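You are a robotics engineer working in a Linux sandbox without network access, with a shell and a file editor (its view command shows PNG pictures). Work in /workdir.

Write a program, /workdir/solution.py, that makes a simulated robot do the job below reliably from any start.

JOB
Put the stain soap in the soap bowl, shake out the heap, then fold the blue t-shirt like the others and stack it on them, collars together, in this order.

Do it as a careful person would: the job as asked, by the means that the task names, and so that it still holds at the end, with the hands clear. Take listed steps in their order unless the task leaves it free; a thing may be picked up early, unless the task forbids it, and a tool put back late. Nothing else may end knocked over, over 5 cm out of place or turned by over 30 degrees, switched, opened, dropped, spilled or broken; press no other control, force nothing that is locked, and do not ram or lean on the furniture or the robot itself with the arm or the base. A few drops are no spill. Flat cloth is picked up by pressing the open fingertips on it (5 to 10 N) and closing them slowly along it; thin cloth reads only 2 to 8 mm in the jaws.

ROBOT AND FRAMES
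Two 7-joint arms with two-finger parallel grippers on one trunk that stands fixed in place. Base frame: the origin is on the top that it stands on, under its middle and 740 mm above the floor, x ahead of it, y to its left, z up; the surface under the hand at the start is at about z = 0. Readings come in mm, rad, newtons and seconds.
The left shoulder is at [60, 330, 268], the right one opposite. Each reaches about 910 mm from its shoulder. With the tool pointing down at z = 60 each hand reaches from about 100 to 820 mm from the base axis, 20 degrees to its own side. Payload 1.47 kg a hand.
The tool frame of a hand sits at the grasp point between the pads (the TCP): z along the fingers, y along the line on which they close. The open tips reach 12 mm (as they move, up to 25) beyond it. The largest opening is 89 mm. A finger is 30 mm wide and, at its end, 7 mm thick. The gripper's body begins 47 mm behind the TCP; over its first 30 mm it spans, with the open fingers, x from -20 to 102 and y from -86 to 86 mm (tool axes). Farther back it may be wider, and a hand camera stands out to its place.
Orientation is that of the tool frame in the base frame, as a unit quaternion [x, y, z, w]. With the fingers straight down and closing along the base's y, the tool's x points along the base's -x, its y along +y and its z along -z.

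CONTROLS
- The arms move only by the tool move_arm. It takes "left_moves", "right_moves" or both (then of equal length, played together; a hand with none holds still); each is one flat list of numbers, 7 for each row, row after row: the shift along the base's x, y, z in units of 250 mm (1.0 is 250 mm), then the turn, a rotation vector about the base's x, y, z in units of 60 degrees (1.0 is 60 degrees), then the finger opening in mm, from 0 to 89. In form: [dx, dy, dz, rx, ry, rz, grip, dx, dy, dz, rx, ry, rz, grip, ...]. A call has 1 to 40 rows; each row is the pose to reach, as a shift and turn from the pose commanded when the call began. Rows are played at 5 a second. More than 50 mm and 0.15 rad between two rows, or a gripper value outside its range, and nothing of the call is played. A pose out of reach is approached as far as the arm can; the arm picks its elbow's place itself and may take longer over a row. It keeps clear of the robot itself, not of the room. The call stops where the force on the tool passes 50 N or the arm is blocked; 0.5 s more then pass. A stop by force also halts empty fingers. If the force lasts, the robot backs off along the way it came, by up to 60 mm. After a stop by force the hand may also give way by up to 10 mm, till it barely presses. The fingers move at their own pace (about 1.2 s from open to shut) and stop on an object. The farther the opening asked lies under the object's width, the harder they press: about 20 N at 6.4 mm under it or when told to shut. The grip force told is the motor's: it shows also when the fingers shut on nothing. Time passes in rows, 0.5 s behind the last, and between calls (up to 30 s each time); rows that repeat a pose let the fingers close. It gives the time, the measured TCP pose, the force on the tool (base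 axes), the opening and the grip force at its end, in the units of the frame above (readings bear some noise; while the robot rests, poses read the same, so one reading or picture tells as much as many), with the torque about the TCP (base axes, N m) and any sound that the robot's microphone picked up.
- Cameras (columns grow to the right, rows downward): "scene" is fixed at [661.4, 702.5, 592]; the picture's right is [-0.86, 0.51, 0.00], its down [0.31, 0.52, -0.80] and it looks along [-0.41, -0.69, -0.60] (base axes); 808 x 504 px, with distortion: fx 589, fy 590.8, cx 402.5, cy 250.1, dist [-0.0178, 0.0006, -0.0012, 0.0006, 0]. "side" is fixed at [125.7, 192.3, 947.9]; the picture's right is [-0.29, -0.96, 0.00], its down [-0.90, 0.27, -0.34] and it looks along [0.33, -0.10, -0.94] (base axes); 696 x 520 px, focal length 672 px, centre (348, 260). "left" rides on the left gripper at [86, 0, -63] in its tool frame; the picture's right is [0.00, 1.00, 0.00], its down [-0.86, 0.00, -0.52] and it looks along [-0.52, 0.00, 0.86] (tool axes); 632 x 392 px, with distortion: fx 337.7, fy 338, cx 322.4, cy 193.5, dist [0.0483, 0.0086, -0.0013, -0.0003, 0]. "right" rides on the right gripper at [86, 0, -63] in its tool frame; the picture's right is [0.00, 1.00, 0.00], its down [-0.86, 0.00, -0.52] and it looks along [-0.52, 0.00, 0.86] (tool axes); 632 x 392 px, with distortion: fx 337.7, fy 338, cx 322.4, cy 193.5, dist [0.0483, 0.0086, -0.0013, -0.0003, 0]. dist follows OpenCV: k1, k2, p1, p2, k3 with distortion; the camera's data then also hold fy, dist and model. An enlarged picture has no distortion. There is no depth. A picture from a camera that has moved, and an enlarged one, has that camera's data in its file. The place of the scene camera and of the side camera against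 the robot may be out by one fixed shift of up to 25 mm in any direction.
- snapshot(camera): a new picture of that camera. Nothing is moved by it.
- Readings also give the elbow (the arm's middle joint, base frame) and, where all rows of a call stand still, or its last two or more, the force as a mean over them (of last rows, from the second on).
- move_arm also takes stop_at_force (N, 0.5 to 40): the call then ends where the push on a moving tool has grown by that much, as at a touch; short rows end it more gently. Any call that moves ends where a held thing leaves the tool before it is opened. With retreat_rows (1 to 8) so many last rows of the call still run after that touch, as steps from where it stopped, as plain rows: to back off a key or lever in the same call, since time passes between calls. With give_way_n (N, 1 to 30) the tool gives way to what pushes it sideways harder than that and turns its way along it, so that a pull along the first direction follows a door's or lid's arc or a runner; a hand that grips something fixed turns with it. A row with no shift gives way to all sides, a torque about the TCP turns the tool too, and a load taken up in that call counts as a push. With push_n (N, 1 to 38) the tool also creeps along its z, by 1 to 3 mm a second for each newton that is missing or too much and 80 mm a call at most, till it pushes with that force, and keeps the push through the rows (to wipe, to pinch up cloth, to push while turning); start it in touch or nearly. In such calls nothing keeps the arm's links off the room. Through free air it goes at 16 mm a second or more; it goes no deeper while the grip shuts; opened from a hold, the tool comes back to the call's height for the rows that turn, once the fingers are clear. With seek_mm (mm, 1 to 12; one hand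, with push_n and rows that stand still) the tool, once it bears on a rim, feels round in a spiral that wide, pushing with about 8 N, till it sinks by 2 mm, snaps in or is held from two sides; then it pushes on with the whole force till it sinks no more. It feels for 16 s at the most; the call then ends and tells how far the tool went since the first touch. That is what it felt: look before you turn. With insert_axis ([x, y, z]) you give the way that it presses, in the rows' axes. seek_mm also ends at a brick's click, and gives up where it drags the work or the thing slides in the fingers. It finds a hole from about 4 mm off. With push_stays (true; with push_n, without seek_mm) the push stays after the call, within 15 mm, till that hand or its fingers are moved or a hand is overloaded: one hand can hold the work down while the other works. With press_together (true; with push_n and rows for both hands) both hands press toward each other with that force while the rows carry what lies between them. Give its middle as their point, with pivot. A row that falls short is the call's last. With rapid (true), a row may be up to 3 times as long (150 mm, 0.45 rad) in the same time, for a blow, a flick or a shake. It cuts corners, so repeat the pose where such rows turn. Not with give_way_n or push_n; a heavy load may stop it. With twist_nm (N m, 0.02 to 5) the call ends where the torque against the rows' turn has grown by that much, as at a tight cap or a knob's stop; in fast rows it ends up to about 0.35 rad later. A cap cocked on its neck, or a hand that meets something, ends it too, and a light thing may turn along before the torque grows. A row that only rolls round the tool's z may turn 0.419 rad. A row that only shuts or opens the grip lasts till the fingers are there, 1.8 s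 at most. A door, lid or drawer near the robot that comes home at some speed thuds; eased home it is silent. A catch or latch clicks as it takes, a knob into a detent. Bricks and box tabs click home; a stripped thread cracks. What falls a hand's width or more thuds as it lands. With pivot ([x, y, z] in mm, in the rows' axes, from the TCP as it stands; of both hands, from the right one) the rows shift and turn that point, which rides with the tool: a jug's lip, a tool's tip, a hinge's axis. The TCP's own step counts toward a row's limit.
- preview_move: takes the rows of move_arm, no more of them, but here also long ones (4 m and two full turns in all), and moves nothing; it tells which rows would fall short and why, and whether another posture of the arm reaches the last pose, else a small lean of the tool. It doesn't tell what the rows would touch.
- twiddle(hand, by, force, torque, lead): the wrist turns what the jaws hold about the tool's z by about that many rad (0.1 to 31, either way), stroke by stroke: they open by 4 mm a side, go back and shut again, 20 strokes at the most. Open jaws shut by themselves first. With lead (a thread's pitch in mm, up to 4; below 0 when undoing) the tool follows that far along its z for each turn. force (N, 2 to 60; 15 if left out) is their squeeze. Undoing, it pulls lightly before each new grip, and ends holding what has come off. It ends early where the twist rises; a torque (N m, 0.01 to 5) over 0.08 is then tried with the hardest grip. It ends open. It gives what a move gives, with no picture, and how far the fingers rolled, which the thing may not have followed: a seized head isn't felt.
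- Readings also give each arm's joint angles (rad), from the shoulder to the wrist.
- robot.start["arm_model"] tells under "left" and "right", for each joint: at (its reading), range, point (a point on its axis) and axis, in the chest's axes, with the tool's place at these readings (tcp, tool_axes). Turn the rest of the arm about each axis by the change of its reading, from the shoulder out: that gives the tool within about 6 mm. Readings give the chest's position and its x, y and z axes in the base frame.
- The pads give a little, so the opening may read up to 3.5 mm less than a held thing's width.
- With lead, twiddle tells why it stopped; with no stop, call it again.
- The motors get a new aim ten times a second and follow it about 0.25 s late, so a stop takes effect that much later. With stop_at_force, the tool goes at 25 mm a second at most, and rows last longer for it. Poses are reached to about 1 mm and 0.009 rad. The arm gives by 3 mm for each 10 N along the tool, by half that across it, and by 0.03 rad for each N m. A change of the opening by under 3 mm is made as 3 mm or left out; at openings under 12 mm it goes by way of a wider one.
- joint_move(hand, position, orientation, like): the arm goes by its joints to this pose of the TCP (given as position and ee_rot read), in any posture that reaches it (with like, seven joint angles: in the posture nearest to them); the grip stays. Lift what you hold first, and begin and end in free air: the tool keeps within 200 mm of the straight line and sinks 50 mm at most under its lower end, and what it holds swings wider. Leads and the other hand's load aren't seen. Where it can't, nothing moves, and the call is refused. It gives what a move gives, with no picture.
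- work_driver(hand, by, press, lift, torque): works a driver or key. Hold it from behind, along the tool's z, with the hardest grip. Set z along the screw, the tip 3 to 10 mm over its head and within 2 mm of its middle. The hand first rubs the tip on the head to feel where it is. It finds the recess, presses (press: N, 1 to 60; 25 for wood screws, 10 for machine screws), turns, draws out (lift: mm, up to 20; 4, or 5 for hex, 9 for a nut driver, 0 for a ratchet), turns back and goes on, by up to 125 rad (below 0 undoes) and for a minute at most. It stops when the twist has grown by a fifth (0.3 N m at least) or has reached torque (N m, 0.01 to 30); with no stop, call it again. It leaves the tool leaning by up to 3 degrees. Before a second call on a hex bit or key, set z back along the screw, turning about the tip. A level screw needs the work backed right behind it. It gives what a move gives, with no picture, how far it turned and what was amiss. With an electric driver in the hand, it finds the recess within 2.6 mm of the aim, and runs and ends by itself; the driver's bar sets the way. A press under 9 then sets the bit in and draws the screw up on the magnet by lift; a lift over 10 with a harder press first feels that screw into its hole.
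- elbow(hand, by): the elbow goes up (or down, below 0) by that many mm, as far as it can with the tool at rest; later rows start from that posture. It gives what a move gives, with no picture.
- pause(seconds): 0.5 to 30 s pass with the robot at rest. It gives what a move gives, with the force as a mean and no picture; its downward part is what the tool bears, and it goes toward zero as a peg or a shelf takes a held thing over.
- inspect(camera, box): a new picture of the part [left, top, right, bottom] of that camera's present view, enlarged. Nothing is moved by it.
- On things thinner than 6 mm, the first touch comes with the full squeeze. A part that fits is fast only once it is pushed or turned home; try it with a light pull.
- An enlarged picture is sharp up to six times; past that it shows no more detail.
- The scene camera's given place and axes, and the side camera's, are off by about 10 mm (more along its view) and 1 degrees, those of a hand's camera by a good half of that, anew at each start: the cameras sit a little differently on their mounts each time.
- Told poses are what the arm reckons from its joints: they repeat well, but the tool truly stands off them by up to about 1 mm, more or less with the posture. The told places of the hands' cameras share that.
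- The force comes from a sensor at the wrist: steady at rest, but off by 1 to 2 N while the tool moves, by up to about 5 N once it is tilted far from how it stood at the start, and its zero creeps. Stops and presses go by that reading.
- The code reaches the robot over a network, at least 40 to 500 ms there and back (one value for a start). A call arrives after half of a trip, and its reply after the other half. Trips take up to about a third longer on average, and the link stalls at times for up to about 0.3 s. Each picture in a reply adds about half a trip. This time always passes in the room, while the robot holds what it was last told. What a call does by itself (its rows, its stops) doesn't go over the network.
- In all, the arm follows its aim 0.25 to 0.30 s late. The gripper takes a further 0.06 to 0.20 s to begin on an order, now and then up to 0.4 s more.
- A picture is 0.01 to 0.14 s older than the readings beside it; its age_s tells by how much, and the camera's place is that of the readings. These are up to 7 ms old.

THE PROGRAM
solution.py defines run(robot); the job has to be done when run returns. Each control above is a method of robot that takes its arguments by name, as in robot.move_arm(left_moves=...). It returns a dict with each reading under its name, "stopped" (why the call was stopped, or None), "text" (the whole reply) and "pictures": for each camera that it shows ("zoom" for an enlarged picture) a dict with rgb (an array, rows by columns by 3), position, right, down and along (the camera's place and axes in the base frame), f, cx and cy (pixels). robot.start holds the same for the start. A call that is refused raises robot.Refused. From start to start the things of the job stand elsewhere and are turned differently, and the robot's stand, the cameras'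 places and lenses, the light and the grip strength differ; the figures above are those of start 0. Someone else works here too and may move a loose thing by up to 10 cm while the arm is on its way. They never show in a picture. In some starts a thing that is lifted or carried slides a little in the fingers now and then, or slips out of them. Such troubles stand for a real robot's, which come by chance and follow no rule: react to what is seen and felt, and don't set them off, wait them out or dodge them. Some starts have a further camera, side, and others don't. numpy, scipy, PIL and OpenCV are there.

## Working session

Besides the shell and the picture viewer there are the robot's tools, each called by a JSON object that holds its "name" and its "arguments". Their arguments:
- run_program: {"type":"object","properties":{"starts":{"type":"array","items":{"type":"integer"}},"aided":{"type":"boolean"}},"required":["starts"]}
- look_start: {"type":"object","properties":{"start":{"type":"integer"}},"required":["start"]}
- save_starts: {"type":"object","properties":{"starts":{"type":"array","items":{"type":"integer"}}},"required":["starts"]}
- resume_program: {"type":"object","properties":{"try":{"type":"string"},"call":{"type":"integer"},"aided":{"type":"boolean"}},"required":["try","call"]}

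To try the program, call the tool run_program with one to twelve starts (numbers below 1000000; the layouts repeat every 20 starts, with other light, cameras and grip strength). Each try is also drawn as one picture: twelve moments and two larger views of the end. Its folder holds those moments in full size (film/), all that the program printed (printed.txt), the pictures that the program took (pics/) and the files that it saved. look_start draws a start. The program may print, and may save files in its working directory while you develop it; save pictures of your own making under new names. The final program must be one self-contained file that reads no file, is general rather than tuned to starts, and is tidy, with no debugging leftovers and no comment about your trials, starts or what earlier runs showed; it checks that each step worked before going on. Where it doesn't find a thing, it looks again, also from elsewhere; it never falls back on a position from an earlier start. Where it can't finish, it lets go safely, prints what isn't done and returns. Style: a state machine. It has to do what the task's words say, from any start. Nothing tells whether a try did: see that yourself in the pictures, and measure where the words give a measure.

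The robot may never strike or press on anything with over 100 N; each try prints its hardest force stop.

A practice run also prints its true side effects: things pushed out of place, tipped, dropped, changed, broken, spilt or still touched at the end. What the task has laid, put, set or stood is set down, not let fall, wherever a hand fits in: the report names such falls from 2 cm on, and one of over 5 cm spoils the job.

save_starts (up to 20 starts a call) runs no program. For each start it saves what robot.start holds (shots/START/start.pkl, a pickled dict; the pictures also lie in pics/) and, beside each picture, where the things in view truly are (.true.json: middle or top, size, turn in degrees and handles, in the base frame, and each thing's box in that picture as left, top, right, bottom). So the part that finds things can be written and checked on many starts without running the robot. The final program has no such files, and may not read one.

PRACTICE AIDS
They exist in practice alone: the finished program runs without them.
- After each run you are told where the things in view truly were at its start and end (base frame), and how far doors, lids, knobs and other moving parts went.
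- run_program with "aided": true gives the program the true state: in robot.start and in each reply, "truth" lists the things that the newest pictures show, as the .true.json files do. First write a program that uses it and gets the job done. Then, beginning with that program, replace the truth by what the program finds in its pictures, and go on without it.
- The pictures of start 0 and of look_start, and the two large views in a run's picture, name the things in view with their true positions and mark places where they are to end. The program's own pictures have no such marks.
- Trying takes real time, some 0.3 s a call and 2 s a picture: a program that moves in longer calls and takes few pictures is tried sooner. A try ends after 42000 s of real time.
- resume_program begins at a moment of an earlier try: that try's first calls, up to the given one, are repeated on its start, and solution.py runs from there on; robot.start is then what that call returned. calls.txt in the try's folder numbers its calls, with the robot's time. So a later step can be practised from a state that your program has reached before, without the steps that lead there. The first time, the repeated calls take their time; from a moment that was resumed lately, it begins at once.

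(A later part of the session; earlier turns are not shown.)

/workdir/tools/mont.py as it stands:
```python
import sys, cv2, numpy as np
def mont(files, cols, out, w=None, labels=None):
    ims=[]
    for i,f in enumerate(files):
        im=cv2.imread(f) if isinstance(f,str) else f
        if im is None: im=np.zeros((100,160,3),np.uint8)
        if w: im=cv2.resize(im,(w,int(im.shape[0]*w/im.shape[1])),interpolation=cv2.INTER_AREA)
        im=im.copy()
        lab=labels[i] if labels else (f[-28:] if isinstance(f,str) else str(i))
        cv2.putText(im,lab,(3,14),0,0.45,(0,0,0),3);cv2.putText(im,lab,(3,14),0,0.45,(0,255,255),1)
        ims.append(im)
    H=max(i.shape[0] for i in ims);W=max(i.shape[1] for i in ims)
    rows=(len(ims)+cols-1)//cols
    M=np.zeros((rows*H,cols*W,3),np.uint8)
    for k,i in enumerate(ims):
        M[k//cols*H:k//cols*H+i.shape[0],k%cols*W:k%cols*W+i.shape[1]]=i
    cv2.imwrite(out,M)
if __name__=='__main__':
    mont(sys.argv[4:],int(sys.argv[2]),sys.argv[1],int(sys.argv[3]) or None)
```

{"name": "run_program", "arguments": {"starts": [19,6,10,17,9,13], "aided": true}}

```text
start 19: the program ran to its end; ended at 49 s after 29 calls; force stops 0; side effects: none; picture: runs/004_start19/film.png
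truly, at the start (base frame, mm): stain soap middle [493.0, -156.0, 13.0], turned 89.0 degrees; bowl top [220.0, 365.0, 5.0], turned -169.0 degrees; blue painting t-shirt middle [496.0, 17.0, 35.0], its own corners (two of the hem, then the upper outer ends) [[576.0, 25.0, 2.0], [504.0, -4.0, 1.0], [465.0, 113.0, 1.0], [566.0, -46.0, 3.0]], the middle of its top edge [397.0, 56.0, 2.0], 17% lying open; soap bowl middle [220.0, 365.0, 18.0], turned -169.0 degrees; folded red t-shirt middle [509.0, -409.0, 31.0], turned 77.0 degrees; folded yellow t-shirt middle [503.0, -397.0, 10.0], turned 76.0 degrees
truly, at the end (base frame, mm): stain soap middle [493.0, -156.0, 13.0], turned 89.0 degrees; bowl top [220.0, 365.0, 5.0], turned -169.0 degrees; blue painting t-shirt middle [496.0, 17.0, 35.0], its own corners (two of the hem, then the upper outer ends) [[576.0, 25.0, 2.0], [504.0, -4.0, 1.0], [465.0, 113.0, 1.0], [566.0, -46.0, 3.0]], the middle of its top edge [397.0, 56.0, 2.0], 17% lying open; folded red t-shirt middle [509.0, -409.0, 31.0], turned 77.0 degrees; folded yellow t-shirt middle [503.0, -397.0, 10.0], turned 76.0 degrees; soap bowl middle [220.0, 365.0, 18.0], turned -169.0 degrees

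24 move t 42.7 real 6.6 L [420.0, 249.9, 349.9] 88.9 [0.3, -0.3, -0.3] R [259.7, -131.0, 37.3] 59.7 [0.3, 0.1, 0.0] None []
25 move t 43.6 real 4.8 L [420.0, 249.8, 350.0] 88.9 [0.4, 0.1, -0.3] R [259.7, -129.4, 21.5] 59.7 [0.3, 0.1, 0.4] None []
26 move t 45.0 real 6.1 L [420.0, 250.0, 350.0] 88.9 [0.3, -0.2, -0.2] R [260.2, -128.7, 20.5] 60.1 [-2.8, 0.1, 7.4] None []
time_s: 45.0
left_position: [420.0, 250.0, 350.0]
left_ee_rot: [0.964, 0.0, 0.266, 0.002]
left_force: [0.3, -0.2, -0.2]
left_mean force: [0.21, -0.1, -0.25]
left_torque: [0.05, -0.02, 0.08]
left_opening: 88.9
left_grip_force: 0.0
left_joint angles: [0.677, -0.822, -0.279, 2.52, -0.513, 0.969, 0.634]
left_elbow: [-71.0, 453.9, 505.0]
right_position: [260.2, -128.7, 20.5]
right_ee_rot: [1.0, 0.001, -0.001, 0.001]
right_force: [-2.8, 0.1, 7.4]
right_mean force: [-2.55, -0.34, 7.32]
right_torque: [-0.04, 0.15, 0.0]
right_opening: 60.1
right_grip_force: 1.2
right_joint angles: [0.389, -0.115, 0.438, 2.906, 0.143, 0.344, 0.688]
right_elbow: [63.8, -304.1, 565.0]
right joints allow a turn about the tool's z of: [2.443, -3.84]
chest position: [-0.1, -0.1, 267.9]
chest axes: [[1.0, 0.0, 0.0001], [0.0, 1.0, 0.0], [-0.0001, 0.0, 1.0]]
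27 move t 47.0 real 8.7 L [420.0, 249.9, 349.9] 88.9 [0.2, 0.1, -0.2] R [260.3, -129.0, 23.9] 40.6 [0.2, 0.1, 0.1] stopped in row 2 (right hand): the held thing left the tool; the commanded pose is now the measured one []
time_s: 47.0
left_position: [420.0, 249.9, 349.9]
left_ee_rot: [0.964, 0.0, 0.265, 0.002]
left_force: [0.2, 0.1, -0.2]
left_mean force: [0.22, -0.1, -0.25]
left_torque: [0.01, -0.03, 0.06]
left_opening: 88.9
left_grip_force: 0.0
left_joint angles: [0.677, -0.822, -0.278, 2.52, -0.513, 0.969, 0.634]
left_elbow: [-71.0, 453.9, 505.0]
right_position: [260.3, -129.0, 23.9]
right_ee_rot: [1.0, 0.0, -0.002, 0.0]
right_force: [0.2, 0.1, 0.1]
right_mean force: [-0.97, -0.73, 8.81]
right_torque: [0.0, 0.03, 0.0]
right_opening: 40.6
right_grip_force: 0.1
right_joint angles: [0.396, -0.131, 0.433, 2.906, 0.162, 0.361, 0.674]
right_elbow: [60.0, -306.2, 565.1]
right joints allow a turn about the tool's z of: [2.793, -3.84]
chest position: [-0.1, -0.1, 267.9]
chest axes: [[1.0, 0.0, 0.0], [0.0, 1.0, 0.0], [0.0, 0.0, 1.0]]
stopped in row 2 (right hand): the held thing left the tool; the commanded pose is now the measured one
28 move t 49.1 real 8.1 L [420.0, 249.9, 350.0] 88.9 [0.2, -0.1, -0.3] R [300.1, -199.6, 299.4] 88.5 [0.4, 0.2, 0.0] None []
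1798678960.9314108

start 6: the program ran to its end; ended at 14 s after 12 calls; force stops 0; side effects: none; picture: runs/004_start6/film.png
truly, at the start (base frame, mm): stain soap middle [440.0, -188.0, 13.0], turned 51.0 degrees; bowl top [228.0, 275.0, 5.0], turned 160.0 degrees; blue painting t-shirt middle [574.0, 91.0, 35.0], its own corners (two of the hem, then the upper outer ends) [[655.0, 96.0, 2.0], [582.0, 69.0, 1.0], [546.0, 187.0, 1.0], [643.0, 25.0, 3.0]], the middle of its top edge [476.0, 131.0, 2.0], 17% lying open; soap bowl middle [228.0, 275.0, 18.0], turned 160.0 degrees; folded red t-shirt middle [479.0, -396.0, 31.0], turned 79.0 degrees; folded yellow t-shirt middle [474.0, -383.0, 10.0], turned 78.0 degrees
truly, at the end (base frame, mm): stain soap middle [440.0, -188.0, 13.0], turned 51.0 degrees; bowl top [228.0, 275.0, 5.0], turned 160.0 degrees; blue painting t-shirt middle [574.0, 91.0, 35.0], its own corners (two of the hem, then the upper outer ends) [[655.0, 96.0, 2.0], [582.0, 69.0, 1.0], [546.0, 187.0, 1.0], [643.0, 25.0, 3.0]], the middle of its top edge [476.0, 131.0, 2.0], 17% lying open
stopped', 'taken', 'truth']
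    {'name': 'blue painting t-shirt', 'centre': [574.0, 91.0, 35.0], 'corners': [[546.0, 1.0, 10.0], [690.0, 36.0, 4.0], [590.0, 193.0, 6.0], [465.0, 141.0, 7.0]], 'top_z': 128.0, 'own_corners': [[655.0, 96.0, 2.0], [582.0, 69.0, 1.0], [546.0, 187.0, 1.0], [643.0, 25.0, 3.0]], 'lies_open': 0.17, 'neck': [476.0, 131.0, 2.0]}
inspect 1.1035799980163574 (389, 632, 3) {'position': array([585.5,  94.3, 430.5]), 'right': array([-0.    , -1.    ,  0.0047]), 'down': array([-1.0e+00,  1.0e-04,  4.4e-03]), 'along': array([-0.0044, -0.0047, -1.    ]), 'f': 415.8, 'cx': 318.7, 'cy': 186.5, 'age_s': 0.032}
inspect 1.0300204753875732
inspect 1.0817561149597168 (389, 632, 3)
4 move t 13.3 real 7.2 L [544.7, 197.4, 598.2] 88.8 [0.2, 0.8, 0.2] R [449.1, -202.4, 599.4] 88.8 [0.2, 0.4, -0.2] None []
snap left real 1.3 ['stopped', 'taken', 'truth']
    {'name': 'blue painting t-shirt', 'centre': [574.0, 91.0, 35.0], 'corners': [[546.0, 1.0, 10.0], [690.0, 36.0, 4.0], [590.0, 193.0, 6.0], [465.0, 141.0, 7.0]], 'top_z': 128.0, 'own_corners': [[655.0, 96.0, 2.0], [582.0, 69.0, 1.0], [546.0, 187.0, 1.0], [643.0, 25.0, 3.0]], 'lies_open': 0.17, 'neck': [476.0, 131.0, 2.0]}
snap right real 1.3 ['stopped', 'taken', 'truth']
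    {'name': 'blue painting t-shirt', 'centre': [574.0, 91.0, 35.0], 'corners': [[546.0, 1.0, 10.0], [690.0, 36.0, 4.0], [590.0, 193.0, 6.0], [465.0, 141.0, 7.0]], 'top_z': 128.0, 'own_corners': [[655.0, 96.0, 2.0], [582.0, 69.0, 1.0], [546.0, 187.0, 1.0], [643.0, 25.0, 3.0]], 'lies_open': 0.17, 'neck': [476.0, 131.0, 2.0]}
1.4031181335449219 {'stopped': None, 'text': 'left hand would fall short: row 1 (row 1: the arm is stretched; short by 399.0 mm and 0.0 rad; no clear posture reaches the last pose from here)', 'left hand would fall short': 'row 1 (row 1: the arm is stretched; short by 399.0 mm and 0.0 rad; no clear posture reaches the last pose from here)', 'truth': [{'name': 'stain soap', 'centre': [440.0, -188.0, 13.0], 'size': [70.0, 45.0, 25.0], 'yaw': 51.0, 'tilt': 0, 'foot_top_z': [0.0, 25.0]}, {'name': 'bowl', 'top': [228.0, 275.0, 5.0], 'size': [78.0, 78.0], 'yaw': 160.0}, {'name': 'blue painting t-shirt', 'centre': [574.0, 91.0, 35.0], 'corners': [[546.0, 1.0, 10.0], [690.0, 36.0, 4.0], [590.0, 193.0, 6.0], [465.0, 141.0, 7.0]], 'top_z': 128.0, 'own_corners': [[655.0, 96.0, 2.0], [582.0, 69.0, 1.0], [546.0, 187.0, 1.0], [643.0, 25.0, 3.0]], 'lies_open': 0.17, 'neck': [476.0, 131.0, 2.0]}], 'pictures': {}}
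1798678831.343155

start 10: the program ran to its end; ended at 14 s after 12 calls; force stops 0; side effects: none; picture: runs/004_start10/film.png
truly, at the start (base frame, mm): stain soap middle [500.0, -140.0, 13.0], turned 157.0 degrees; bowl top [217.0, 288.0, 5.0], turned -156.0 degrees; blue painting t-shirt middle [549.0, 61.0, 35.0], its own corners (two of the hem, then the upper outer ends) [[628.0, 41.0, 2.0], [549.0, 38.0, 1.0], [553.0, 162.0, 1.0], [594.0, -22.0, 3.0]], the middle of its top edge [469.0, 131.0, 2.0], 17% lying open; soap bowl middle [217.0, 288.0, 18.0], turned -156.0 degrees; folded red t-shirt middle [486.0, -386.0, 31.0], turned 98.0 degrees; folded yellow t-shirt middle [476.0, -389.0, 10.0], turned 96.0 degrees
truly, at the end (base frame, mm): stain soap middle [500.0, -140.0, 13.0], turned 157.0 degrees; bowl top [217.0, 288.0, 5.0], turned -156.0 degrees; blue painting t-shirt middle [549.0, 61.0, 35.0], its own corners (two of the hem, then the upper outer ends) [[628.0, 41.0, 2.0], [549.0, 38.0, 1.0], [553.0, 162.0, 1.0], [594.0, -22.0, 3.0]], the middle of its top edge [469.0, 131.0, 2.0], 17% lying open
'truth']
    {'name': 'blue painting t-shirt', 'centre': [549.0, 61.0, 35.0], 'corners': [[495.0, -14.0, 10.0], [642.0, -27.0, 4.0], [596.0, 154.0, 6.0], [461.0, 143.0, 7.0]], 'top_z': 128.0, 'own_corners': [[628.0, 41.0, 2.0], [549.0, 38.0, 1.0], [553.0, 162.0, 1.0], [594.0, -22.0, 3.0]], 'lies_open': 0.17, 'neck': [469.0, 131.0, 2.0]}
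inspect 1.1503422260284424 (389, 632, 3) {'position': array([560.4,  62.2, 429.5]), 'right': array([ 0.0031, -1.    , -0.0029]), 'down': array([-1.    , -0.0031,  0.0074]), 'along': array([-0.0074,  0.0029, -1.    ]), 'f': 415.8, 'cx': 318.7, 'cy': 186.5, 'age_s': 0.053}
inspect 1.2218027114868164
inspect 1.250361442565918 (389, 632, 3)
4 move t 13.4 real 7.0 L [520.1, 197.7, 598.8] 88.7 [-0.5, 0.0, -0.1] R [448.8, -201.4, 599.6] 88.7 [-0.1, -0.5, -0.7] None []
snap left real 1.4 ['stopped', 'taken', 'truth']
    {'name': 'blue painting t-shirt', 'centre': [549.0, 61.0, 35.0], 'corners': [[495.0, -14.0, 10.0], [642.0, -27.0, 4.0], [596.0, 154.0, 6.0], [461.0, 143.0, 7.0]], 'top_z': 128.0, 'own_corners': [[628.0, 41.0, 2.0], [549.0, 38.0, 1.0], [553.0, 162.0, 1.0], [594.0, -22.0, 3.0]], 'lies_open': 0.17, 'neck': [469.0, 131.0, 2.0]}
snap right real 1.4 ['stopped', 'taken', 'truth']
    {'name': 'blue painting t-shirt', 'centre': [549.0, 61.0, 35.0], 'corners': [[495.0, -14.0, 10.0], [642.0, -27.0, 4.0], [596.0, 154.0, 6.0], [461.0, 143.0, 7.0]], 'top_z': 128.0, 'own_corners': [[628.0, 41.0, 2.0], [549.0, 38.0, 1.0], [553.0, 162.0, 1.0], [594.0, -22.0, 3.0]], 'lies_open': 0.17, 'neck': [469.0, 131.0, 2.0]}
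1.5389430522918701 {'stopped': None, 'text': 'left hand would fall short: row 1 (row 1: the arm is stretched; short by 376.0 mm and 0.0 rad; no clear posture reaches the last pose from here)', 'left hand would fall short': 'row 1 (row 1: the arm is stretched; short by 376.0 mm and 0.0 rad; no clear posture reaches the last pose from here)', 'truth': [{'name': 'stain soap', 'centre': [500.0, -140.0, 13.0], 'size': [70.0, 45.0, 25.0], 'yaw': 157.0, 'tilt': 0, 'foot_top_z': [0.0, 25.0]}, {'name': 'bowl', 'top': [217.0, 288.0, 5.0], 'size': [78.0, 78.0], 'yaw': -156.0}, {'name': 'blue painting t-shirt', 'centre': [549.0, 61.0, 35.0], 'corners': [[495.0, -14.0, 10.0], [642.0, -27.0, 4.0], [596.0, 154.0, 6.0], [461.0, 143.0, 7.0]], 'top_z': 128.0, 'own_corners': [[628.0, 41.0, 2.0], [549.0, 38.0, 1.0], [553.0, 162.0, 1.0], [594.0, -22.0, 3.0]], 'lies_open': 0.17, 'neck': [469.0, 131.0, 2.0]}], 'pictures': {}}
1798678833.1875334

start 17: the program ran to its end; ended at 17 s after 12 calls; force stops 0; side effects: none; picture: runs/004_start17/film.png
truly, at the start (base frame, mm): stain soap middle [486.0, -161.0, 13.0], turned -64.0 degrees; bowl top [224.0, 367.0, 5.0], turned 163.0 degrees; blue painting t-shirt middle [485.0, 17.0, 35.0], its own corners (two of the hem, then the upper outer ends) [[561.0, -9.0, 2.0], [483.0, -6.0, 1.0], [497.0, 117.0, 1.0], [522.0, -70.0, 3.0]], the middle of its top edge [411.0, 94.0, 2.0], 17% lying open; soap bowl middle [224.0, 367.0, 18.0], turned 163.0 degrees
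truly, at the end (base frame, mm): stain soap middle [486.0, -161.0, 13.0], turned -64.0 degrees; bowl top [224.0, 367.0, 5.0], turned 163.0 degrees; blue painting t-shirt middle [485.0, 17.0, 35.0], its own corners (two of the hem, then the upper outer ends) [[561.0, -9.0, 2.0], [483.0, -6.0, 1.0], [497.0, 117.0, 1.0], [522.0, -70.0, 3.0]], the middle of its top edge [411.0, 94.0, 2.0], 17% lying open
, 'truth']
    {'name': 'blue painting t-shirt', 'centre': [485.0, 17.0, 35.0], 'corners': [[424.0, -53.0, 10.0], [570.0, -78.0, 4.0], [539.0, 106.0, 6.0], [404.0, 107.0, 7.0]], 'top_z': 128.0, 'own_corners': [[561.0, -9.0, 2.0], [483.0, -6.0, 1.0], [497.0, 117.0, 1.0], [522.0, -70.0, 3.0]], 'lies_open': 0.17, 'neck': [411.0, 94.0, 2.0]}
inspect 2.079606056213379 (389, 632, 3) {'position': array([496.9,  17.5, 428.6]), 'right': array([ 3.6e-03, -1.0e+00,  2.0e-04]), 'down': array([-1.0e+00, -3.6e-03,  2.0e-04]), 'along': array([-2.e-04, -2.e-04, -1.e+00]), 'f': 415.8, 'cx': 318.7, 'cy': 186.5, 'age_s': 0.103}
inspect 1.8563499450683594
inspect 1.9356253147125244 (389, 632, 3)
4 move t 15.4 real 7.0 L [454.9, 197.8, 600.8] 88.7 [0.0, -0.8, -0.5] R [450.1, -202.7, 600.7] 88.7 [0.2, 0.2, 0.0] None []
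snap left real 3.0 ['stopped', 'taken', 'truth']
    {'name': 'blue painting t-shirt', 'centre': [485.0, 17.0, 35.0], 'corners': [[424.0, -53.0, 10.0], [570.0, -78.0, 4.0], [539.0, 106.0, 6.0], [404.0, 107.0, 7.0]], 'top_z': 128.0, 'own_corners': [[561.0, -9.0, 2.0], [483.0, -6.0, 1.0], [497.0, 117.0, 1.0], [522.0, -70.0, 3.0]], 'lies_open': 0.17, 'neck': [411.0, 94.0, 2.0]}
snap right real 2.1 ['stopped', 'taken', 'truth']
    {'name': 'blue painting t-shirt', 'centre': [485.0, 17.0, 35.0], 'corners': [[424.0, -53.0, 10.0], [570.0, -78.0, 4.0], [539.0, 106.0, 6.0], [404.0, 107.0, 7.0]], 'top_z': 128.0, 'own_corners': [[561.0, -9.0, 2.0], [483.0, -6.0, 1.0], [497.0, 117.0, 1.0], [522.0, -70.0, 3.0]], 'lies_open': 0.17, 'neck': [411.0, 94.0, 2.0]}
1.5769281387329102 {'stopped': None, 'text': 'left hand would fall short: row 1 (row 1: the arm is stretched; short by 315.0 mm and 0.0 rad; no clear posture reaches the last pose from here)', 'left hand would fall short': 'row 1 (row 1: the arm is stretched; short by 315.0 mm and 0.0 rad; no clear posture reaches the last pose from here)', 'truth': [{'name': 'stain soap', 'centre': [486.0, -161.0, 13.0], 'size': [70.0, 45.0, 25.0], 'yaw': -64.0, 'tilt': 0, 'foot_top_z': [0.0, 25.0]}, {'name': 'bowl', 'top': [224.0, 367.0, 5.0], 'size': [78.0, 78.0], 'yaw': 163.0}, {'name': 'blue painting t-shirt', 'centre': [485.0, 17.0, 35.0], 'corners': [[424.0, -53.0, 10.0], [570.0, -78.0, 4.0], [539.0, 106.0, 6.0], [404.0, 107.0, 7.0]], 'top_z': 128.0, 'own_corners': [[561.0, -9.0, 2.0], [483.0, -6.0, 1.0], [497.0, 117.0, 1.0], [522.0, -70.0, 3.0]], 'lies_open': 0.17, 'neck': [411.0, 94.0, 2.0]}], 'pictures': {}}
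1798678839.8717964

start 9: the program ran to its end; ended at 13 s after 12 calls; force stops 0; side effects: none; picture: runs/004_start9/film.png
truly, at the start (base frame, mm): stain soap middle [472.0, -263.0, 13.0], turned 5.0 degrees; bowl top [210.0, 205.0, 5.0], turned -166.0 degrees; blue painting t-shirt middle [544.0, -21.0, 35.0], its own corners (two of the hem, then the upper outer ends) [[623.0, -37.0, 2.0], [545.0, -44.0, 1.0], [542.0, 79.0, 1.0], [593.0, -102.0, 3.0]], the middle of its top edge [460.0, 45.0, 2.0], 17% lying open; folded red t-shirt middle [479.0, -444.0, 31.0], turned 72.0 degrees; folded yellow t-shirt middle [474.0, -437.0, 10.0], turned 71.0 degrees; soap bowl middle [210.0, 205.0, 18.0], turned -166.0 degrees
truly, at the end (base frame, mm): stain soap middle [472.0, -263.0, 13.0], turned 5.0 degrees; bowl top [210.0, 205.0, 5.0], turned -166.0 degrees; blue painting t-shirt middle [544.0, -21.0, 35.0], its own corners (two of the hem, then the upper outer ends) [[623.0, -37.0, 2.0], [545.0, -44.0, 1.0], [542.0, 79.0, 1.0], [593.0, -102.0, 3.0]], the middle of its top edge [460.0, 45.0, 2.0], 17% lying open
uth']
    {'name': 'blue painting t-shirt', 'centre': [544.0, -21.0, 35.0], 'corners': [[493.0, -99.0, 10.0], [641.0, -104.0, 4.0], [586.0, 74.0, 6.0], [451.0, 57.0, 7.0]], 'top_z': 128.0, 'own_corners': [[623.0, -37.0, 2.0], [545.0, -44.0, 1.0], [542.0, 79.0, 1.0], [593.0, -102.0, 3.0]], 'lies_open': 0.17, 'neck': [460.0, 45.0, 2.0]}
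inspect 1.0902512073516846 (389, 632, 3) {'position': array([556. , -20.7, 429.1]), 'right': array([ 0.0018, -1.    ,  0.0046]), 'down': array([-1.    , -0.0018,  0.0037]), 'along': array([-0.0037, -0.0047, -1.    ]), 'f': 415.8, 'cx': 318.7, 'cy': 186.5, 'age_s': 0.026}
inspect 0.9660217761993408
inspect 1.0803663730621338 (389, 632, 3)
4 move t 12.7 real 6.3 L [515.8, 199.4, 599.5] 88.7 [-0.3, 0.5, -0.9] R [449.7, -201.4, 600.7] 88.7 [-0.7, -0.4, -0.3] None []
snap left real 1.2 ['stopped', 'taken', 'truth']
    {'name': 'blue painting t-shirt', 'centre': [544.0, -21.0, 35.0], 'corners': [[493.0, -99.0, 10.0], [641.0, -104.0, 4.0], [586.0, 74.0, 6.0], [451.0, 57.0, 7.0]], 'top_z': 128.0, 'own_corners': [[623.0, -37.0, 2.0], [545.0, -44.0, 1.0], [542.0, 79.0, 1.0], [593.0, -102.0, 3.0]], 'lies_open': 0.17, 'neck': [460.0, 45.0, 2.0]}
snap right real 1.1 ['stopped', 'taken', 'truth']
    {'name': 'blue painting t-shirt', 'centre': [544.0, -21.0, 35.0], 'corners': [[493.0, -99.0, 10.0], [641.0, -104.0, 4.0], [586.0, 74.0, 6.0], [451.0, 57.0, 7.0]], 'top_z': 128.0, 'own_corners': [[623.0, -37.0, 2.0], [545.0, -44.0, 1.0], [542.0, 79.0, 1.0], [593.0, -102.0, 3.0]], 'lies_open': 0.17, 'neck': [460.0, 45.0, 2.0]}
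0.7609744071960449 {'stopped': None, 'text': 'left hand would fall short: row 1 (row 1: the arm is stretched; short by 371.0 mm and 0.0 rad; no clear posture reaches the last pose from here)', 'left hand would fall short': 'row 1 (row 1: the arm is stretched; short by 371.0 mm and 0.0 rad; no clear posture reaches the last pose from here)', 'truth': [{'name': 'stain soap', 'centre': [472.0, -263.0, 13.0], 'size': [70.0, 45.0, 25.0], 'yaw': 5.0, 'tilt': 0, 'foot_top_z': [0.0, 25.0]}, {'name': 'bowl', 'top': [210.0, 205.0, 5.0], 'size': [78.0, 78.0], 'yaw': -166.0}, {'name': 'blue painting t-shirt', 'centre': [544.0, -21.0, 35.0], 'corners': [[493.0, -99.0, 10.0], [641.0, -104.0, 4.0], [586.0, 74.0, 6.0], [451.0, 57.0, 7.0]], 'top_z': 128.0, 'own_corners': [[623.0, -37.0, 2.0], [545.0, -44.0, 1.0], [542.0, 79.0, 1.0], [593.0, -102.0, 3.0]], 'lies_open': 0.17, 'neck': [460.0, 45.0, 2.0]}], 'pictures': {}}
1798678834.8079145

start 13: the program ran to its end; ended at 15 s after 12 calls; force stops 0; side effects: none; picture: runs/004_start13/film.png
truly, at the start (base frame, mm): stain soap middle [479.0, -313.0, 13.0], turned 31.0 degrees; bowl top [200.0, 226.0, 5.0], turned 170.0 degrees; blue painting t-shirt middle [492.0, -61.0, 35.0], its own corners (two of the hem, then the upper outer ends) [[571.0, -44.0, 2.0], [503.0, -82.0, 1.0], [450.0, 29.0, 1.0], [570.0, -115.0, 3.0]], the middle of its top edge [389.0, -36.0, 2.0], 17% lying open; soap bowl middle [200.0, 226.0, 18.0], turned 170.0 degrees; folded red t-shirt middle [476.0, -527.0, 31.0], turned 85.0 degrees; folded yellow t-shirt middle [470.0, -518.0, 10.0], turned 83.0 degrees
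truly, at the end (base frame, mm): stain soap middle [479.0, -313.0, 13.0], turned 31.0 degrees; bowl top [200.0, 226.0, 5.0], turned 170.0 degrees; blue painting t-shirt middle [492.0, -61.0, 35.0], its own corners (two of the hem, then the upper outer ends) [[571.0, -44.0, 2.0], [503.0, -82.0, 1.0], [450.0, 29.0, 1.0], [570.0, -115.0, 3.0]], the middle of its top edge [389.0, -36.0, 2.0], 17% lying open

    {'name': 'blue painting t-shirt', 'centre': [492.0, -61.0, 35.0], 'corners': [[478.0, -154.0, 10.0], [615.0, -98.0, 4.0], [492.0, 43.0, 6.0], [376.0, -29.0, 7.0]], 'top_z': 127.0, 'own_corners': [[571.0, -44.0, 2.0], [503.0, -82.0, 1.0], [450.0, 29.0, 1.0], [570.0, -115.0, 3.0]], 'lies_open': 0.17, 'neck': [389.0, -36.0, 2.0]}
inspect 1.2926335334777832 (389, 632, 3) {'position': array([503.4, -59.8, 429.8]), 'right': array([ 1.e-04, -1.e+00,  4.e-04]), 'down': array([-1.e+00, -1.e-04,  4.e-03]), 'along': array([-4.e-03, -4.e-04, -1.e+00]), 'f': 415.8, 'cx': 318.7, 'cy': 186.5, 'age_s': 0.115}
inspect 1.380157232284546
inspect 1.251889705657959 (389, 632, 3)
4 move t 14.1 real 7.4 L [462.7, 197.9, 597.8] 88.8 [-0.1, 0.1, -0.3] R [450.3, -202.4, 599.6] 88.8 [-0.5, -1.1, 0.1] None []
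snap left real 2.2 ['stopped', 'taken', 'truth']
    {'name': 'blue painting t-shirt', 'centre': [492.0, -61.0, 35.0], 'corners': [[478.0, -154.0, 10.0], [615.0, -98.0, 4.0], [492.0, 43.0, 6.0], [376.0, -29.0, 7.0]], 'top_z': 127.0, 'own_corners': [[571.0, -44.0, 2.0], [503.0, -82.0, 1.0], [450.0, 29.0, 1.0], [570.0, -115.0, 3.0]], 'lies_open': 0.17, 'neck': [389.0, -36.0, 2.0]}
snap right real 1.4 ['stopped', 'taken', 'truth']
    {'name': 'blue painting t-shirt', 'centre': [492.0, -61.0, 35.0], 'corners': [[478.0, -154.0, 10.0], [615.0, -98.0, 4.0], [492.0, 43.0, 6.0], [376.0, -29.0, 7.0]], 'top_z': 127.0, 'own_corners': [[571.0, -44.0, 2.0], [503.0, -82.0, 1.0], [450.0, 29.0, 1.0], [570.0, -115.0, 3.0]], 'lies_open': 0.17, 'neck': [389.0, -36.0, 2.0]}
1.2201440334320068 {'stopped': None, 'text': 'left hand would fall short: row 1 (row 1: the arm is stretched; short by 316.0 mm and 0.0 rad; no clear posture reaches the last pose from here)', 'left hand would fall short': 'row 1 (row 1: the arm is stretched; short by 316.0 mm and 0.0 rad; no clear posture reaches the last pose from here)', 'truth': [{'name': 'stain soap', 'centre': [479.0, -313.0, 13.0], 'size': [70.0, 45.0, 25.0], 'yaw': 31.0, 'tilt': 0, 'foot_top_z': [0.0, 25.0]}, {'name': 'bowl', 'top': [200.0, 226.0, 5.0], 'size': [78.0, 78.0], 'yaw': 170.0}, {'name': 'blue painting t-shirt', 'centre': [492.0, -61.0, 35.0], 'corners': [[478.0, -154.0, 10.0], [615.0, -98.0, 4.0], [492.0, 43.0, 6.0], [376.0, -29.0, 7.0]], 'top_z': 127.0, 'own_corners': [[571.0, -44.0, 2.0], [503.0, -82.0, 1.0], [450.0, 29.0, 1.0], [570.0, -115.0, 3.0]], 'lies_open': 0.17, 'neck': [389.0, -36.0, 2.0]}], 'pictures': {}}
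1798678833.7811627
```

```bash
cd /workdir; ls runs; for d in runs/*_start{19,6,10,17,9,13}; do head -1 $d/printed.txt; tail -1 $d/printed.txt; done; cat runs/*_start19/printed.txt runs/*_start6/printed.txt | cut -c1-420
```

```text
002_start0
003_start12
004_start10
004_start13
004_start17
004_start19
004_start6
004_start9
1798678786.552868
1798678960.9314108
1798678787.2037168
1798678831.343155
1798678786.835029
1798678833.1875334
1798678786.8671389
1798678839.8717964
1798678784.222155
1798678834.8079145
1798678786.6706183
1798678833.7811627
1798678786.552868
1 joint t 4.0 real 10.5 L [408.6, 217.9, 325.3] 88.9 [-0.1, 0.0, -0.1] R [379.5, -200.1, 299.9] 88.9 [0.1, 0.2, 0.0] None []
[0.248, -0.459, 0.112, 2.271, 0.054, 1.328, 0.333]
2 joint t 8.2 real 10.3 L [419.9, 249.8, 350.0] 88.9 [0.2, -0.1, -0.1] R [379.6, -200.0, 299.9] 88.9 [0.2, 0.3, 0.2] None []
[0.677, -0.822, -0.278, 2.52, -0.513, 0.969, 0.635]
3 move t 10.9 real 7.7 L [420.0, 249.9, 349.9] 88.9 [0.2, -0.3, 0.0] R [260.1, -130.3, 32.3] 88.9 [0.2, 0.1, 0.1] None []
4 move t 13.5 real 7.6 L [420.0, 249.9, 349.9] 88.9 [0.1, -0.2, -0.1] R [260.1, -129.1, 12.0] 89.3 [-0.1, -0.4, 1.8] stopped in row 10 (right hand): the force on the tool changed by as much as was asked; the commanded pose now lies on the row's line, as far along as the tool got []
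5 pause t 14.6 real 0.0 L [420.0, 249.9, 349.9] 88.9 [0.3, -0.2, -0.2] R [260.1, -129.2, 12.0] 88.9 [0.0, -0.6, 1.6] None []
6 move t 16.1 real 5.5 L [420.0, 249.8, 349.9] 88.9 [0.2, -0.1, -0.2] R [260.0, -130.8, 32.0] 69.8 [0.0, 0.1, 0.3] None []
7 move t 18.3 real 8.2 L [420.0, 249.9, 349.9] 88.9 [0.1, -0.2, -0.1] R [260.0, -129.6, 18.3] 69.8 [0.2, 0.4, 1.5] stopped in row 8 (right hand): the force on the tool changed by as much as was asked; the commanded pose now lies on the row's line, as far along as the tool got []
8 pause t 19.4 real 0.0 L [420.0, 249.9, 349.9] 88.9 [0.3, -0.2, -0.2] R [260.0, -129.7, 18.3] 69.8 [0.4, 0.7, 1.0] None []
9 move t 20.9 real 5.8 L [420.0, 250.0, 349.9] 88.9 [0.2, -0.3, -0.2] R [259.7, -130.3, 31.3] 49.9 [0.1, 0.2, 0.2] None []
10 move t 22.5 real 5.2 L [420.0, 249.9, 349.9] 88.9 [0.2, -0.1, -0.1] R [259.9, -130.2, 22.4] 49.9 [0.0, -0.1, 0.8] stopped in row 5 (right hand): the force on the tool changed by as much as was asked; the commanded pose now lies on the row's line, as far along as the tool got []
11 pause t 23.7 real 0.0 L [420.0, 249.9, 349.9] 88.9 [0.3, -0.1, -0.2] R [259.9, -130.2, 22.4] 49.9 [-0.1, -0.3, 0.6] None []
12 move t 25.1 real 3.9 L [420.0, 250.0, 349.9] 88.9 [0.1, -0.1, -0.2] R [260.1, -129.8, 32.0] 30.0 [0.1, 0.0, 0.0] None []
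13 move t 26.8 real 6.6 L [420.0, 249.9, 349.9] 88.9 [0.0, -0.1, -0.1] R [260.4, -129.8, 24.5] 30.0 [0.2, -0.4, 0.9] stopped in row 5 (right hand): the force on the tool changed by as much as was asked; the commanded pose now lies on the row's line, as far along as the tool got []
14 pause t 27.9 real 0.0 L [420.0, 249.9, 349.9] 88.9 [0.2, -0.4, -0.3] R [260.4, -129.8, 24.5] 30.0 [0.1, 0.0, 0.5] None []
15 move t 29.4 real 5.7 L [420.0, 250.0, 349.9] 88.9 [-0.2, -0.1, -0.3] R [260.4, -130.1, 31.6] 14.8 [-0.1, 0.2, 0.2] None []
16 move t 30.9 real 5.6 L [420.0, 250.0, 349.9] 88.9 [0.2, -0.2, -0.2] R [260.3, -129.9, 24.8] 14.8 [0.3, 0.1, 0.7] stopped in row 5 (right hand): the force on the tool changed by as much as was asked; the commanded pose now lies on the row's line, as far along as the tool got []
17 pause t 32.3 real 0.0 L [420.0, 249.9, 349.9] 88.9 [0.3, -0.1, -0.2] R [260.2, -130.0, 24.8] 14.8 [0.1, 0.3, 0.5] None []
18 move t 33.8 real 5.0 L [420.0, 250.0, 349.9] 88.9 [0.2, 0.0, -0.1] R [259.6, -129.9, 32.4] 0.0 [-0.1, 0.0, 0.1] None []
19 move t 35.4 real 5.9 L [420.0, 249.9, 349.9] 88.9 [0.1, -0.1, -0.3] R [259.3, -130.6, 24.2] 0.0 [0.1, -0.1, 0.8] stopped in row 5 (right hand): the force on the tool changed by as much as was asked; the commanded pose now lies on the row's line, as far along as the tool got []
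20 pause t 36.6 real 0.0 L [420.0, 249.9, 349.9] 88.9 [0.2, 0.0, -0.1] R [259.2, -130.6, 24.2] 0.0 [0.0, 0.1, 0.6] None []
21 move t 38.0 real 5.9 L [420.0, 249.9, 349.9] 88.9 [0.3, -0.1, -0.4] R [260.9, -129.7, 40.2] 45.2 [0.0, 0.1, 0.0] None []
22 move t 38.9 real 3.6 L [420.0, 249.9, 350.0] 88.9 [0.1, 0.0, -0.2] R [260.0, -129.6, 22.9] 46.0 [-1.7, -1.3, 8.1] None []
23 move t 41.0 real 8.7 L [420.0, 250.0, 350.0] 88.9 [0.3, -0.1, -0.1] R [259.8, -129.2, 24.0] 0.0 [-2.0, -0.5, 10.1] None []
snap right real 1.7 ['stopped', 'taken', 'truth']
    {'name': 'blue painting t-shirt', 'centre': [496.0, 17.0, 35.0], 'corners': [[470.0, -72.0, 10.0], [613.0, -34.0, 4.0], [509.0, 121.0, 6.0], [385.0, 65.0, 7.0]], 'top_z': 128.0, 'own_corners': [[576.0, 25.0, 2.0], [504.0, -4.0, 1.0], [465.0, 113.0, 1.0], [566.0, -46.0, 3.0]], 'lies_open': 0.17, 'neck': [397.0, 56.0, 2.0]}
24 move t 42.7 real 6.6 L [420.0, 249.9, 349.9] 88.9 [0.3, -0.3, -0.3] R [259.7, -131.0, 37.3] 59.7 [0.3, 0.1, 0.0] None []
25 move t 43.6 real 4.8 L [420.0, 249.8, 350.0] 88.9 [0.4, 0.1, -0.3] R [259.7, -129.4, 21.5] 59.7 [0.3, 0.1, 0.4] None []
26 move t 45.0 real 6.1 L [420.0, 250.0, 350.0] 88.9 [0.3, -0.2, -0.2] R [260.2, -128.7, 20.5] 60.1 [-2.8, 0.1, 7.4] None []
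time_s: 45.0
left_position: [420.0, 250.0, 350.0]
left_ee_rot: [0.964, 0.0, 0.266, 0.002]
left_force: [0.3, -0.2, -0.2]
left_mean force: [0.21, -0.1, -0.25]
left_torque: [0.05, -0.02, 0.08]
left_opening: 88.9
left_grip_force: 0.0
left_joint angles: [0.677, -0.822, -0.279, 2.52, -0.513, 0.969, 0.634]
left_elbow: [-71.0, 453.9, 505.0]
right_position: [260.2, -128.7, 20.5]
right_ee_rot: [1.0, 0.001, -0.001, 0.001]
right_force: [-2.8, 0.1, 7.4]
right_mean force: [-2.55, -0.34, 7.32]
right_torque: [-0.04, 0.15, 0.0]
right_opening: 60.1
right_grip_force: 1.2
right_joint angles: [0.389, -0.115, 0.438, 2.906, 0.143, 0.344, 0.688]
right_elbow: [63.8, -304.1, 565.0]
right joints allow a turn about the tool's z of: [2.443, -3.84]
chest position: [-0.1, -0.1, 267.9]
chest axes: [[1.0, 0.0, 0.0001], [0.0, 1.0, 0.0], [-0.0001, 0.0, 1.0]]
27 move t 47.0 real 8.7 L [420.0, 249.9, 349.9] 88.9 [0.2, 0.1, -0.2] R [260.3, -129.0, 23.9] 40.6 [0.2, 0.1, 0.1] stopped in row 2 (right hand): the held thing left the tool; the commanded pose is now the measured one []
time_s: 47.0
left_position: [420.0, 249.9, 349.9]
left_ee_rot: [0.964, 0.0, 0.265, 0.002]
left_force: [0.2, 0.1, -0.2]
left_mean force: [0.22, -0.1, -0.25]
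left_torque: [0.01, -0.03, 0.06]
left_opening: 88.9
left_grip_force: 0.0
left_joint angles: [0.677, -0.822, -0.278, 2.52, -0.513, 0.969, 0.634]
left_elbow: [-71.0, 453.9, 505.0]
right_position: [260.3, -129.0, 23.9]
right_ee_rot: [1.0, 0.0, -0.002, 0.0]
right_force: [0.2, 0.1, 0.1]
right_mean force: [-0.97, -0.73, 8.81]
right_torque: [0.0, 0.03, 0.0]
right_opening: 40.6
right_grip_force: 0.1
right_joint angles: [0.396, -0.131, 0.433, 2.906, 0.162, 0.361, 0.674]
right_elbow: [60.0, -306.2, 565.1]
right joints allow a turn about the tool's z of: [2.793, -3.84]
chest position: [-0.1, -0.1, 267.9]
chest axes: [[1.0, 0.0, 0.0], [0.0, 1.0, 0.0], [0.0, 0.0, 1.0]]
stopped in row 2 (right hand): the held thing left the tool; the commanded pose is now the measured one
28 move t 49.1 real 8.1 L [420.0, 249.9, 350.0] 88.9 [0.2, -0.1, -0.3] R [300.1, -199.6, 299.4] 88.5 [0.4, 0.2, 0.0] None []
1798678960.9314108
1798678787.2037168
1 joint t 4.1 real 10.4 L [408.0, 218.2, 315.2] 88.8 [0.1, -0.1, -0.1] R [379.6, -199.6, 300.1] 88.8 [0.3, -0.1, 0.0] None []
[0.258, -0.464, 0.105, 2.274, 0.051, 1.325, 0.339]
2 joint t 8.3 real 9.9 L [420.0, 249.5, 349.7] 88.8 [0.5, 0.5, -0.1] R [379.8, -199.5, 300.2] 88.8 [0.4, 0.3, 0.1] None []
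[0.672, -0.819, -0.269, 2.52, -0.517, 0.969, 0.635]
3 move t 10.7 real 7.0 L [544.2, 92.8, 331.0] 88.8 [0.3, 0.5, -0.1] R [401.1, -399.6, 329.6] 88.8 [0.1, 0.1, -0.2] None []
snap left real 1.3 ['stopped', 'taken', 'truth']
    {'name': 'blue painting t-shirt', 'centre': [574.0, 91.0, 35.0], 'corners': [[546.0, 1.0, 10.0], [690.0, 36.0, 4.0], [590.0, 193.0, 6.0], [465.0, 141.0, 7.0]], 'top_z': 128.0, 'own_corners': [[655.0, 96.0, 2.0], [582.0, 69.0, 1.0], [546.0, 187.0, 1.0], [643.0, 25.0, 3.0]], 'lies_open': 0.17, 'neck': [476.0, 131.0, 2.0]}
snap right real 1.1 ['stopped', 'taken', 'truth']
    {'name': 'blue painting t-shirt', 'centre': [574.0, 91.0, 35.0], 'corners': [[546.0, 1.0, 10.0], [690.0, 36.0, 4.0], [590.0, 193.0, 6.0], [465.0, 141.0, 7.0]], 'top_z': 128.0, 'own_corners': [[655.0, 96.0, 2.0], [582.0, 69.0, 1.0], [546.0, 187.0, 1.0], [643.0, 25.0, 3.0]], 'lies_open': 0.17, 'neck': [476.0, 131.0, 2.0]}
inspect 1.1035799980163574 (389, 632, 3) {'position': array([585.5,  94.3, 430.5]), 'right': array([-0.    , -1.    ,  0.0047]), 'down': array([-1.0e+00,  1.0e-04,  4.4e-03]), 'along': array([-0.0044, -0.0047, -1.    ]), 'f': 415.8, 'cx': 318.7, 'cy': 186.5, 'age_s': 0.032}
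inspect 1.0300204753875732
inspect 1.0817561149597168 (389, 632, 3)
4 move t 13.3 real 7.2 L [544.7, 197.4, 598.2] 88.8 [0.2, 0.8, 0.2] R [449.1, -202.4, 599.4] 88.8 [0.2, 0.4, -0.2] None []
snap left real 1.3 ['stopped', 'taken', 'truth']
    {'name': 'blue painting t-shirt', 'centre': [574.0, 91.0, 35.0], 'corners': [[546.0, 1.0, 10.0], [690.0, 36.0, 4.0], [590.0, 193.0, 6.0], [465.0, 141.0, 7.0]], 'top_z': 128.0, 'own_corners': [[655.0, 96.0, 2.0], [582.0, 69.0, 1.0], [546.0, 187.0, 1.0], [643.0, 25.0, 3.0]], 'lies_open': 0.17, 'neck': [476.0, 131.0, 2.0]}
snap right real 1.3 ['stopped', 'taken', 'truth']
    {'name': 'blue painting t-shirt', 'centre': [574.0, 91.0, 35.0], 'corners': [[546.0, 1.0, 10.0], [690.0, 36.0, 4.0], [590.0, 193.0, 6.0], [465.0, 141.0, 7.0]], 'top_z': 128.0, 'own_corners': [[655.0, 96.0, 2.0], [582.0, 69.0, 1.0], [546.0, 187.0, 1.0], [643.0, 25.0, 3.0]], 'lies_open': 0.17, 'neck': [476.0, 131.0, 2.0]}
1.4031181335449219 {'stopped': None, 'text': 'left hand would fall short: row 1 (row 1: the arm is stretched; short by 399.0 mm and 0.0 rad; no clear posture reaches the last pose from here)', 'left hand would fall short': 'row 1 (row 1: the arm is stretched; short by 399.0 mm and 0.0 rad; no clear posture reaches the last pose from here)', 'truth': [{'name': 'stain soap', 'centre': [440.0, -188.0, 13.0], 'size': [70
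1798678831.343155
```

```bash
cd /workdir; ls runs/004_start6/pics | xargs; python3 tools/mont.py view/a.jpg 3 0 runs/004_start6/pics/0{0[5-9],1[0-9]}*.png runs/004_start9/pics/0{0[5-9],1[0-9]}*.png runs/004_start19/pics/0{2,3}*.png 2>/dev/null; ls runs/004_start6/pics/0{0[5-9],1[0-9]}*.png | wc -l
```

```text
000_left.json 000_left.png 000_right.json 000_right.png 000_scene.json 000_scene.png 000_side.json 000_side.png 005_left.json 005_left.png 006_right.json 006_right.png 007_zoom.json 007_zoom.png 008_zoom.json 008_zoom.png 009_zoom.json 009_zoom.png 011_left.json 011_left.png 012_right.json 012_right.png
7
```

View /workdir/view/a.jpg

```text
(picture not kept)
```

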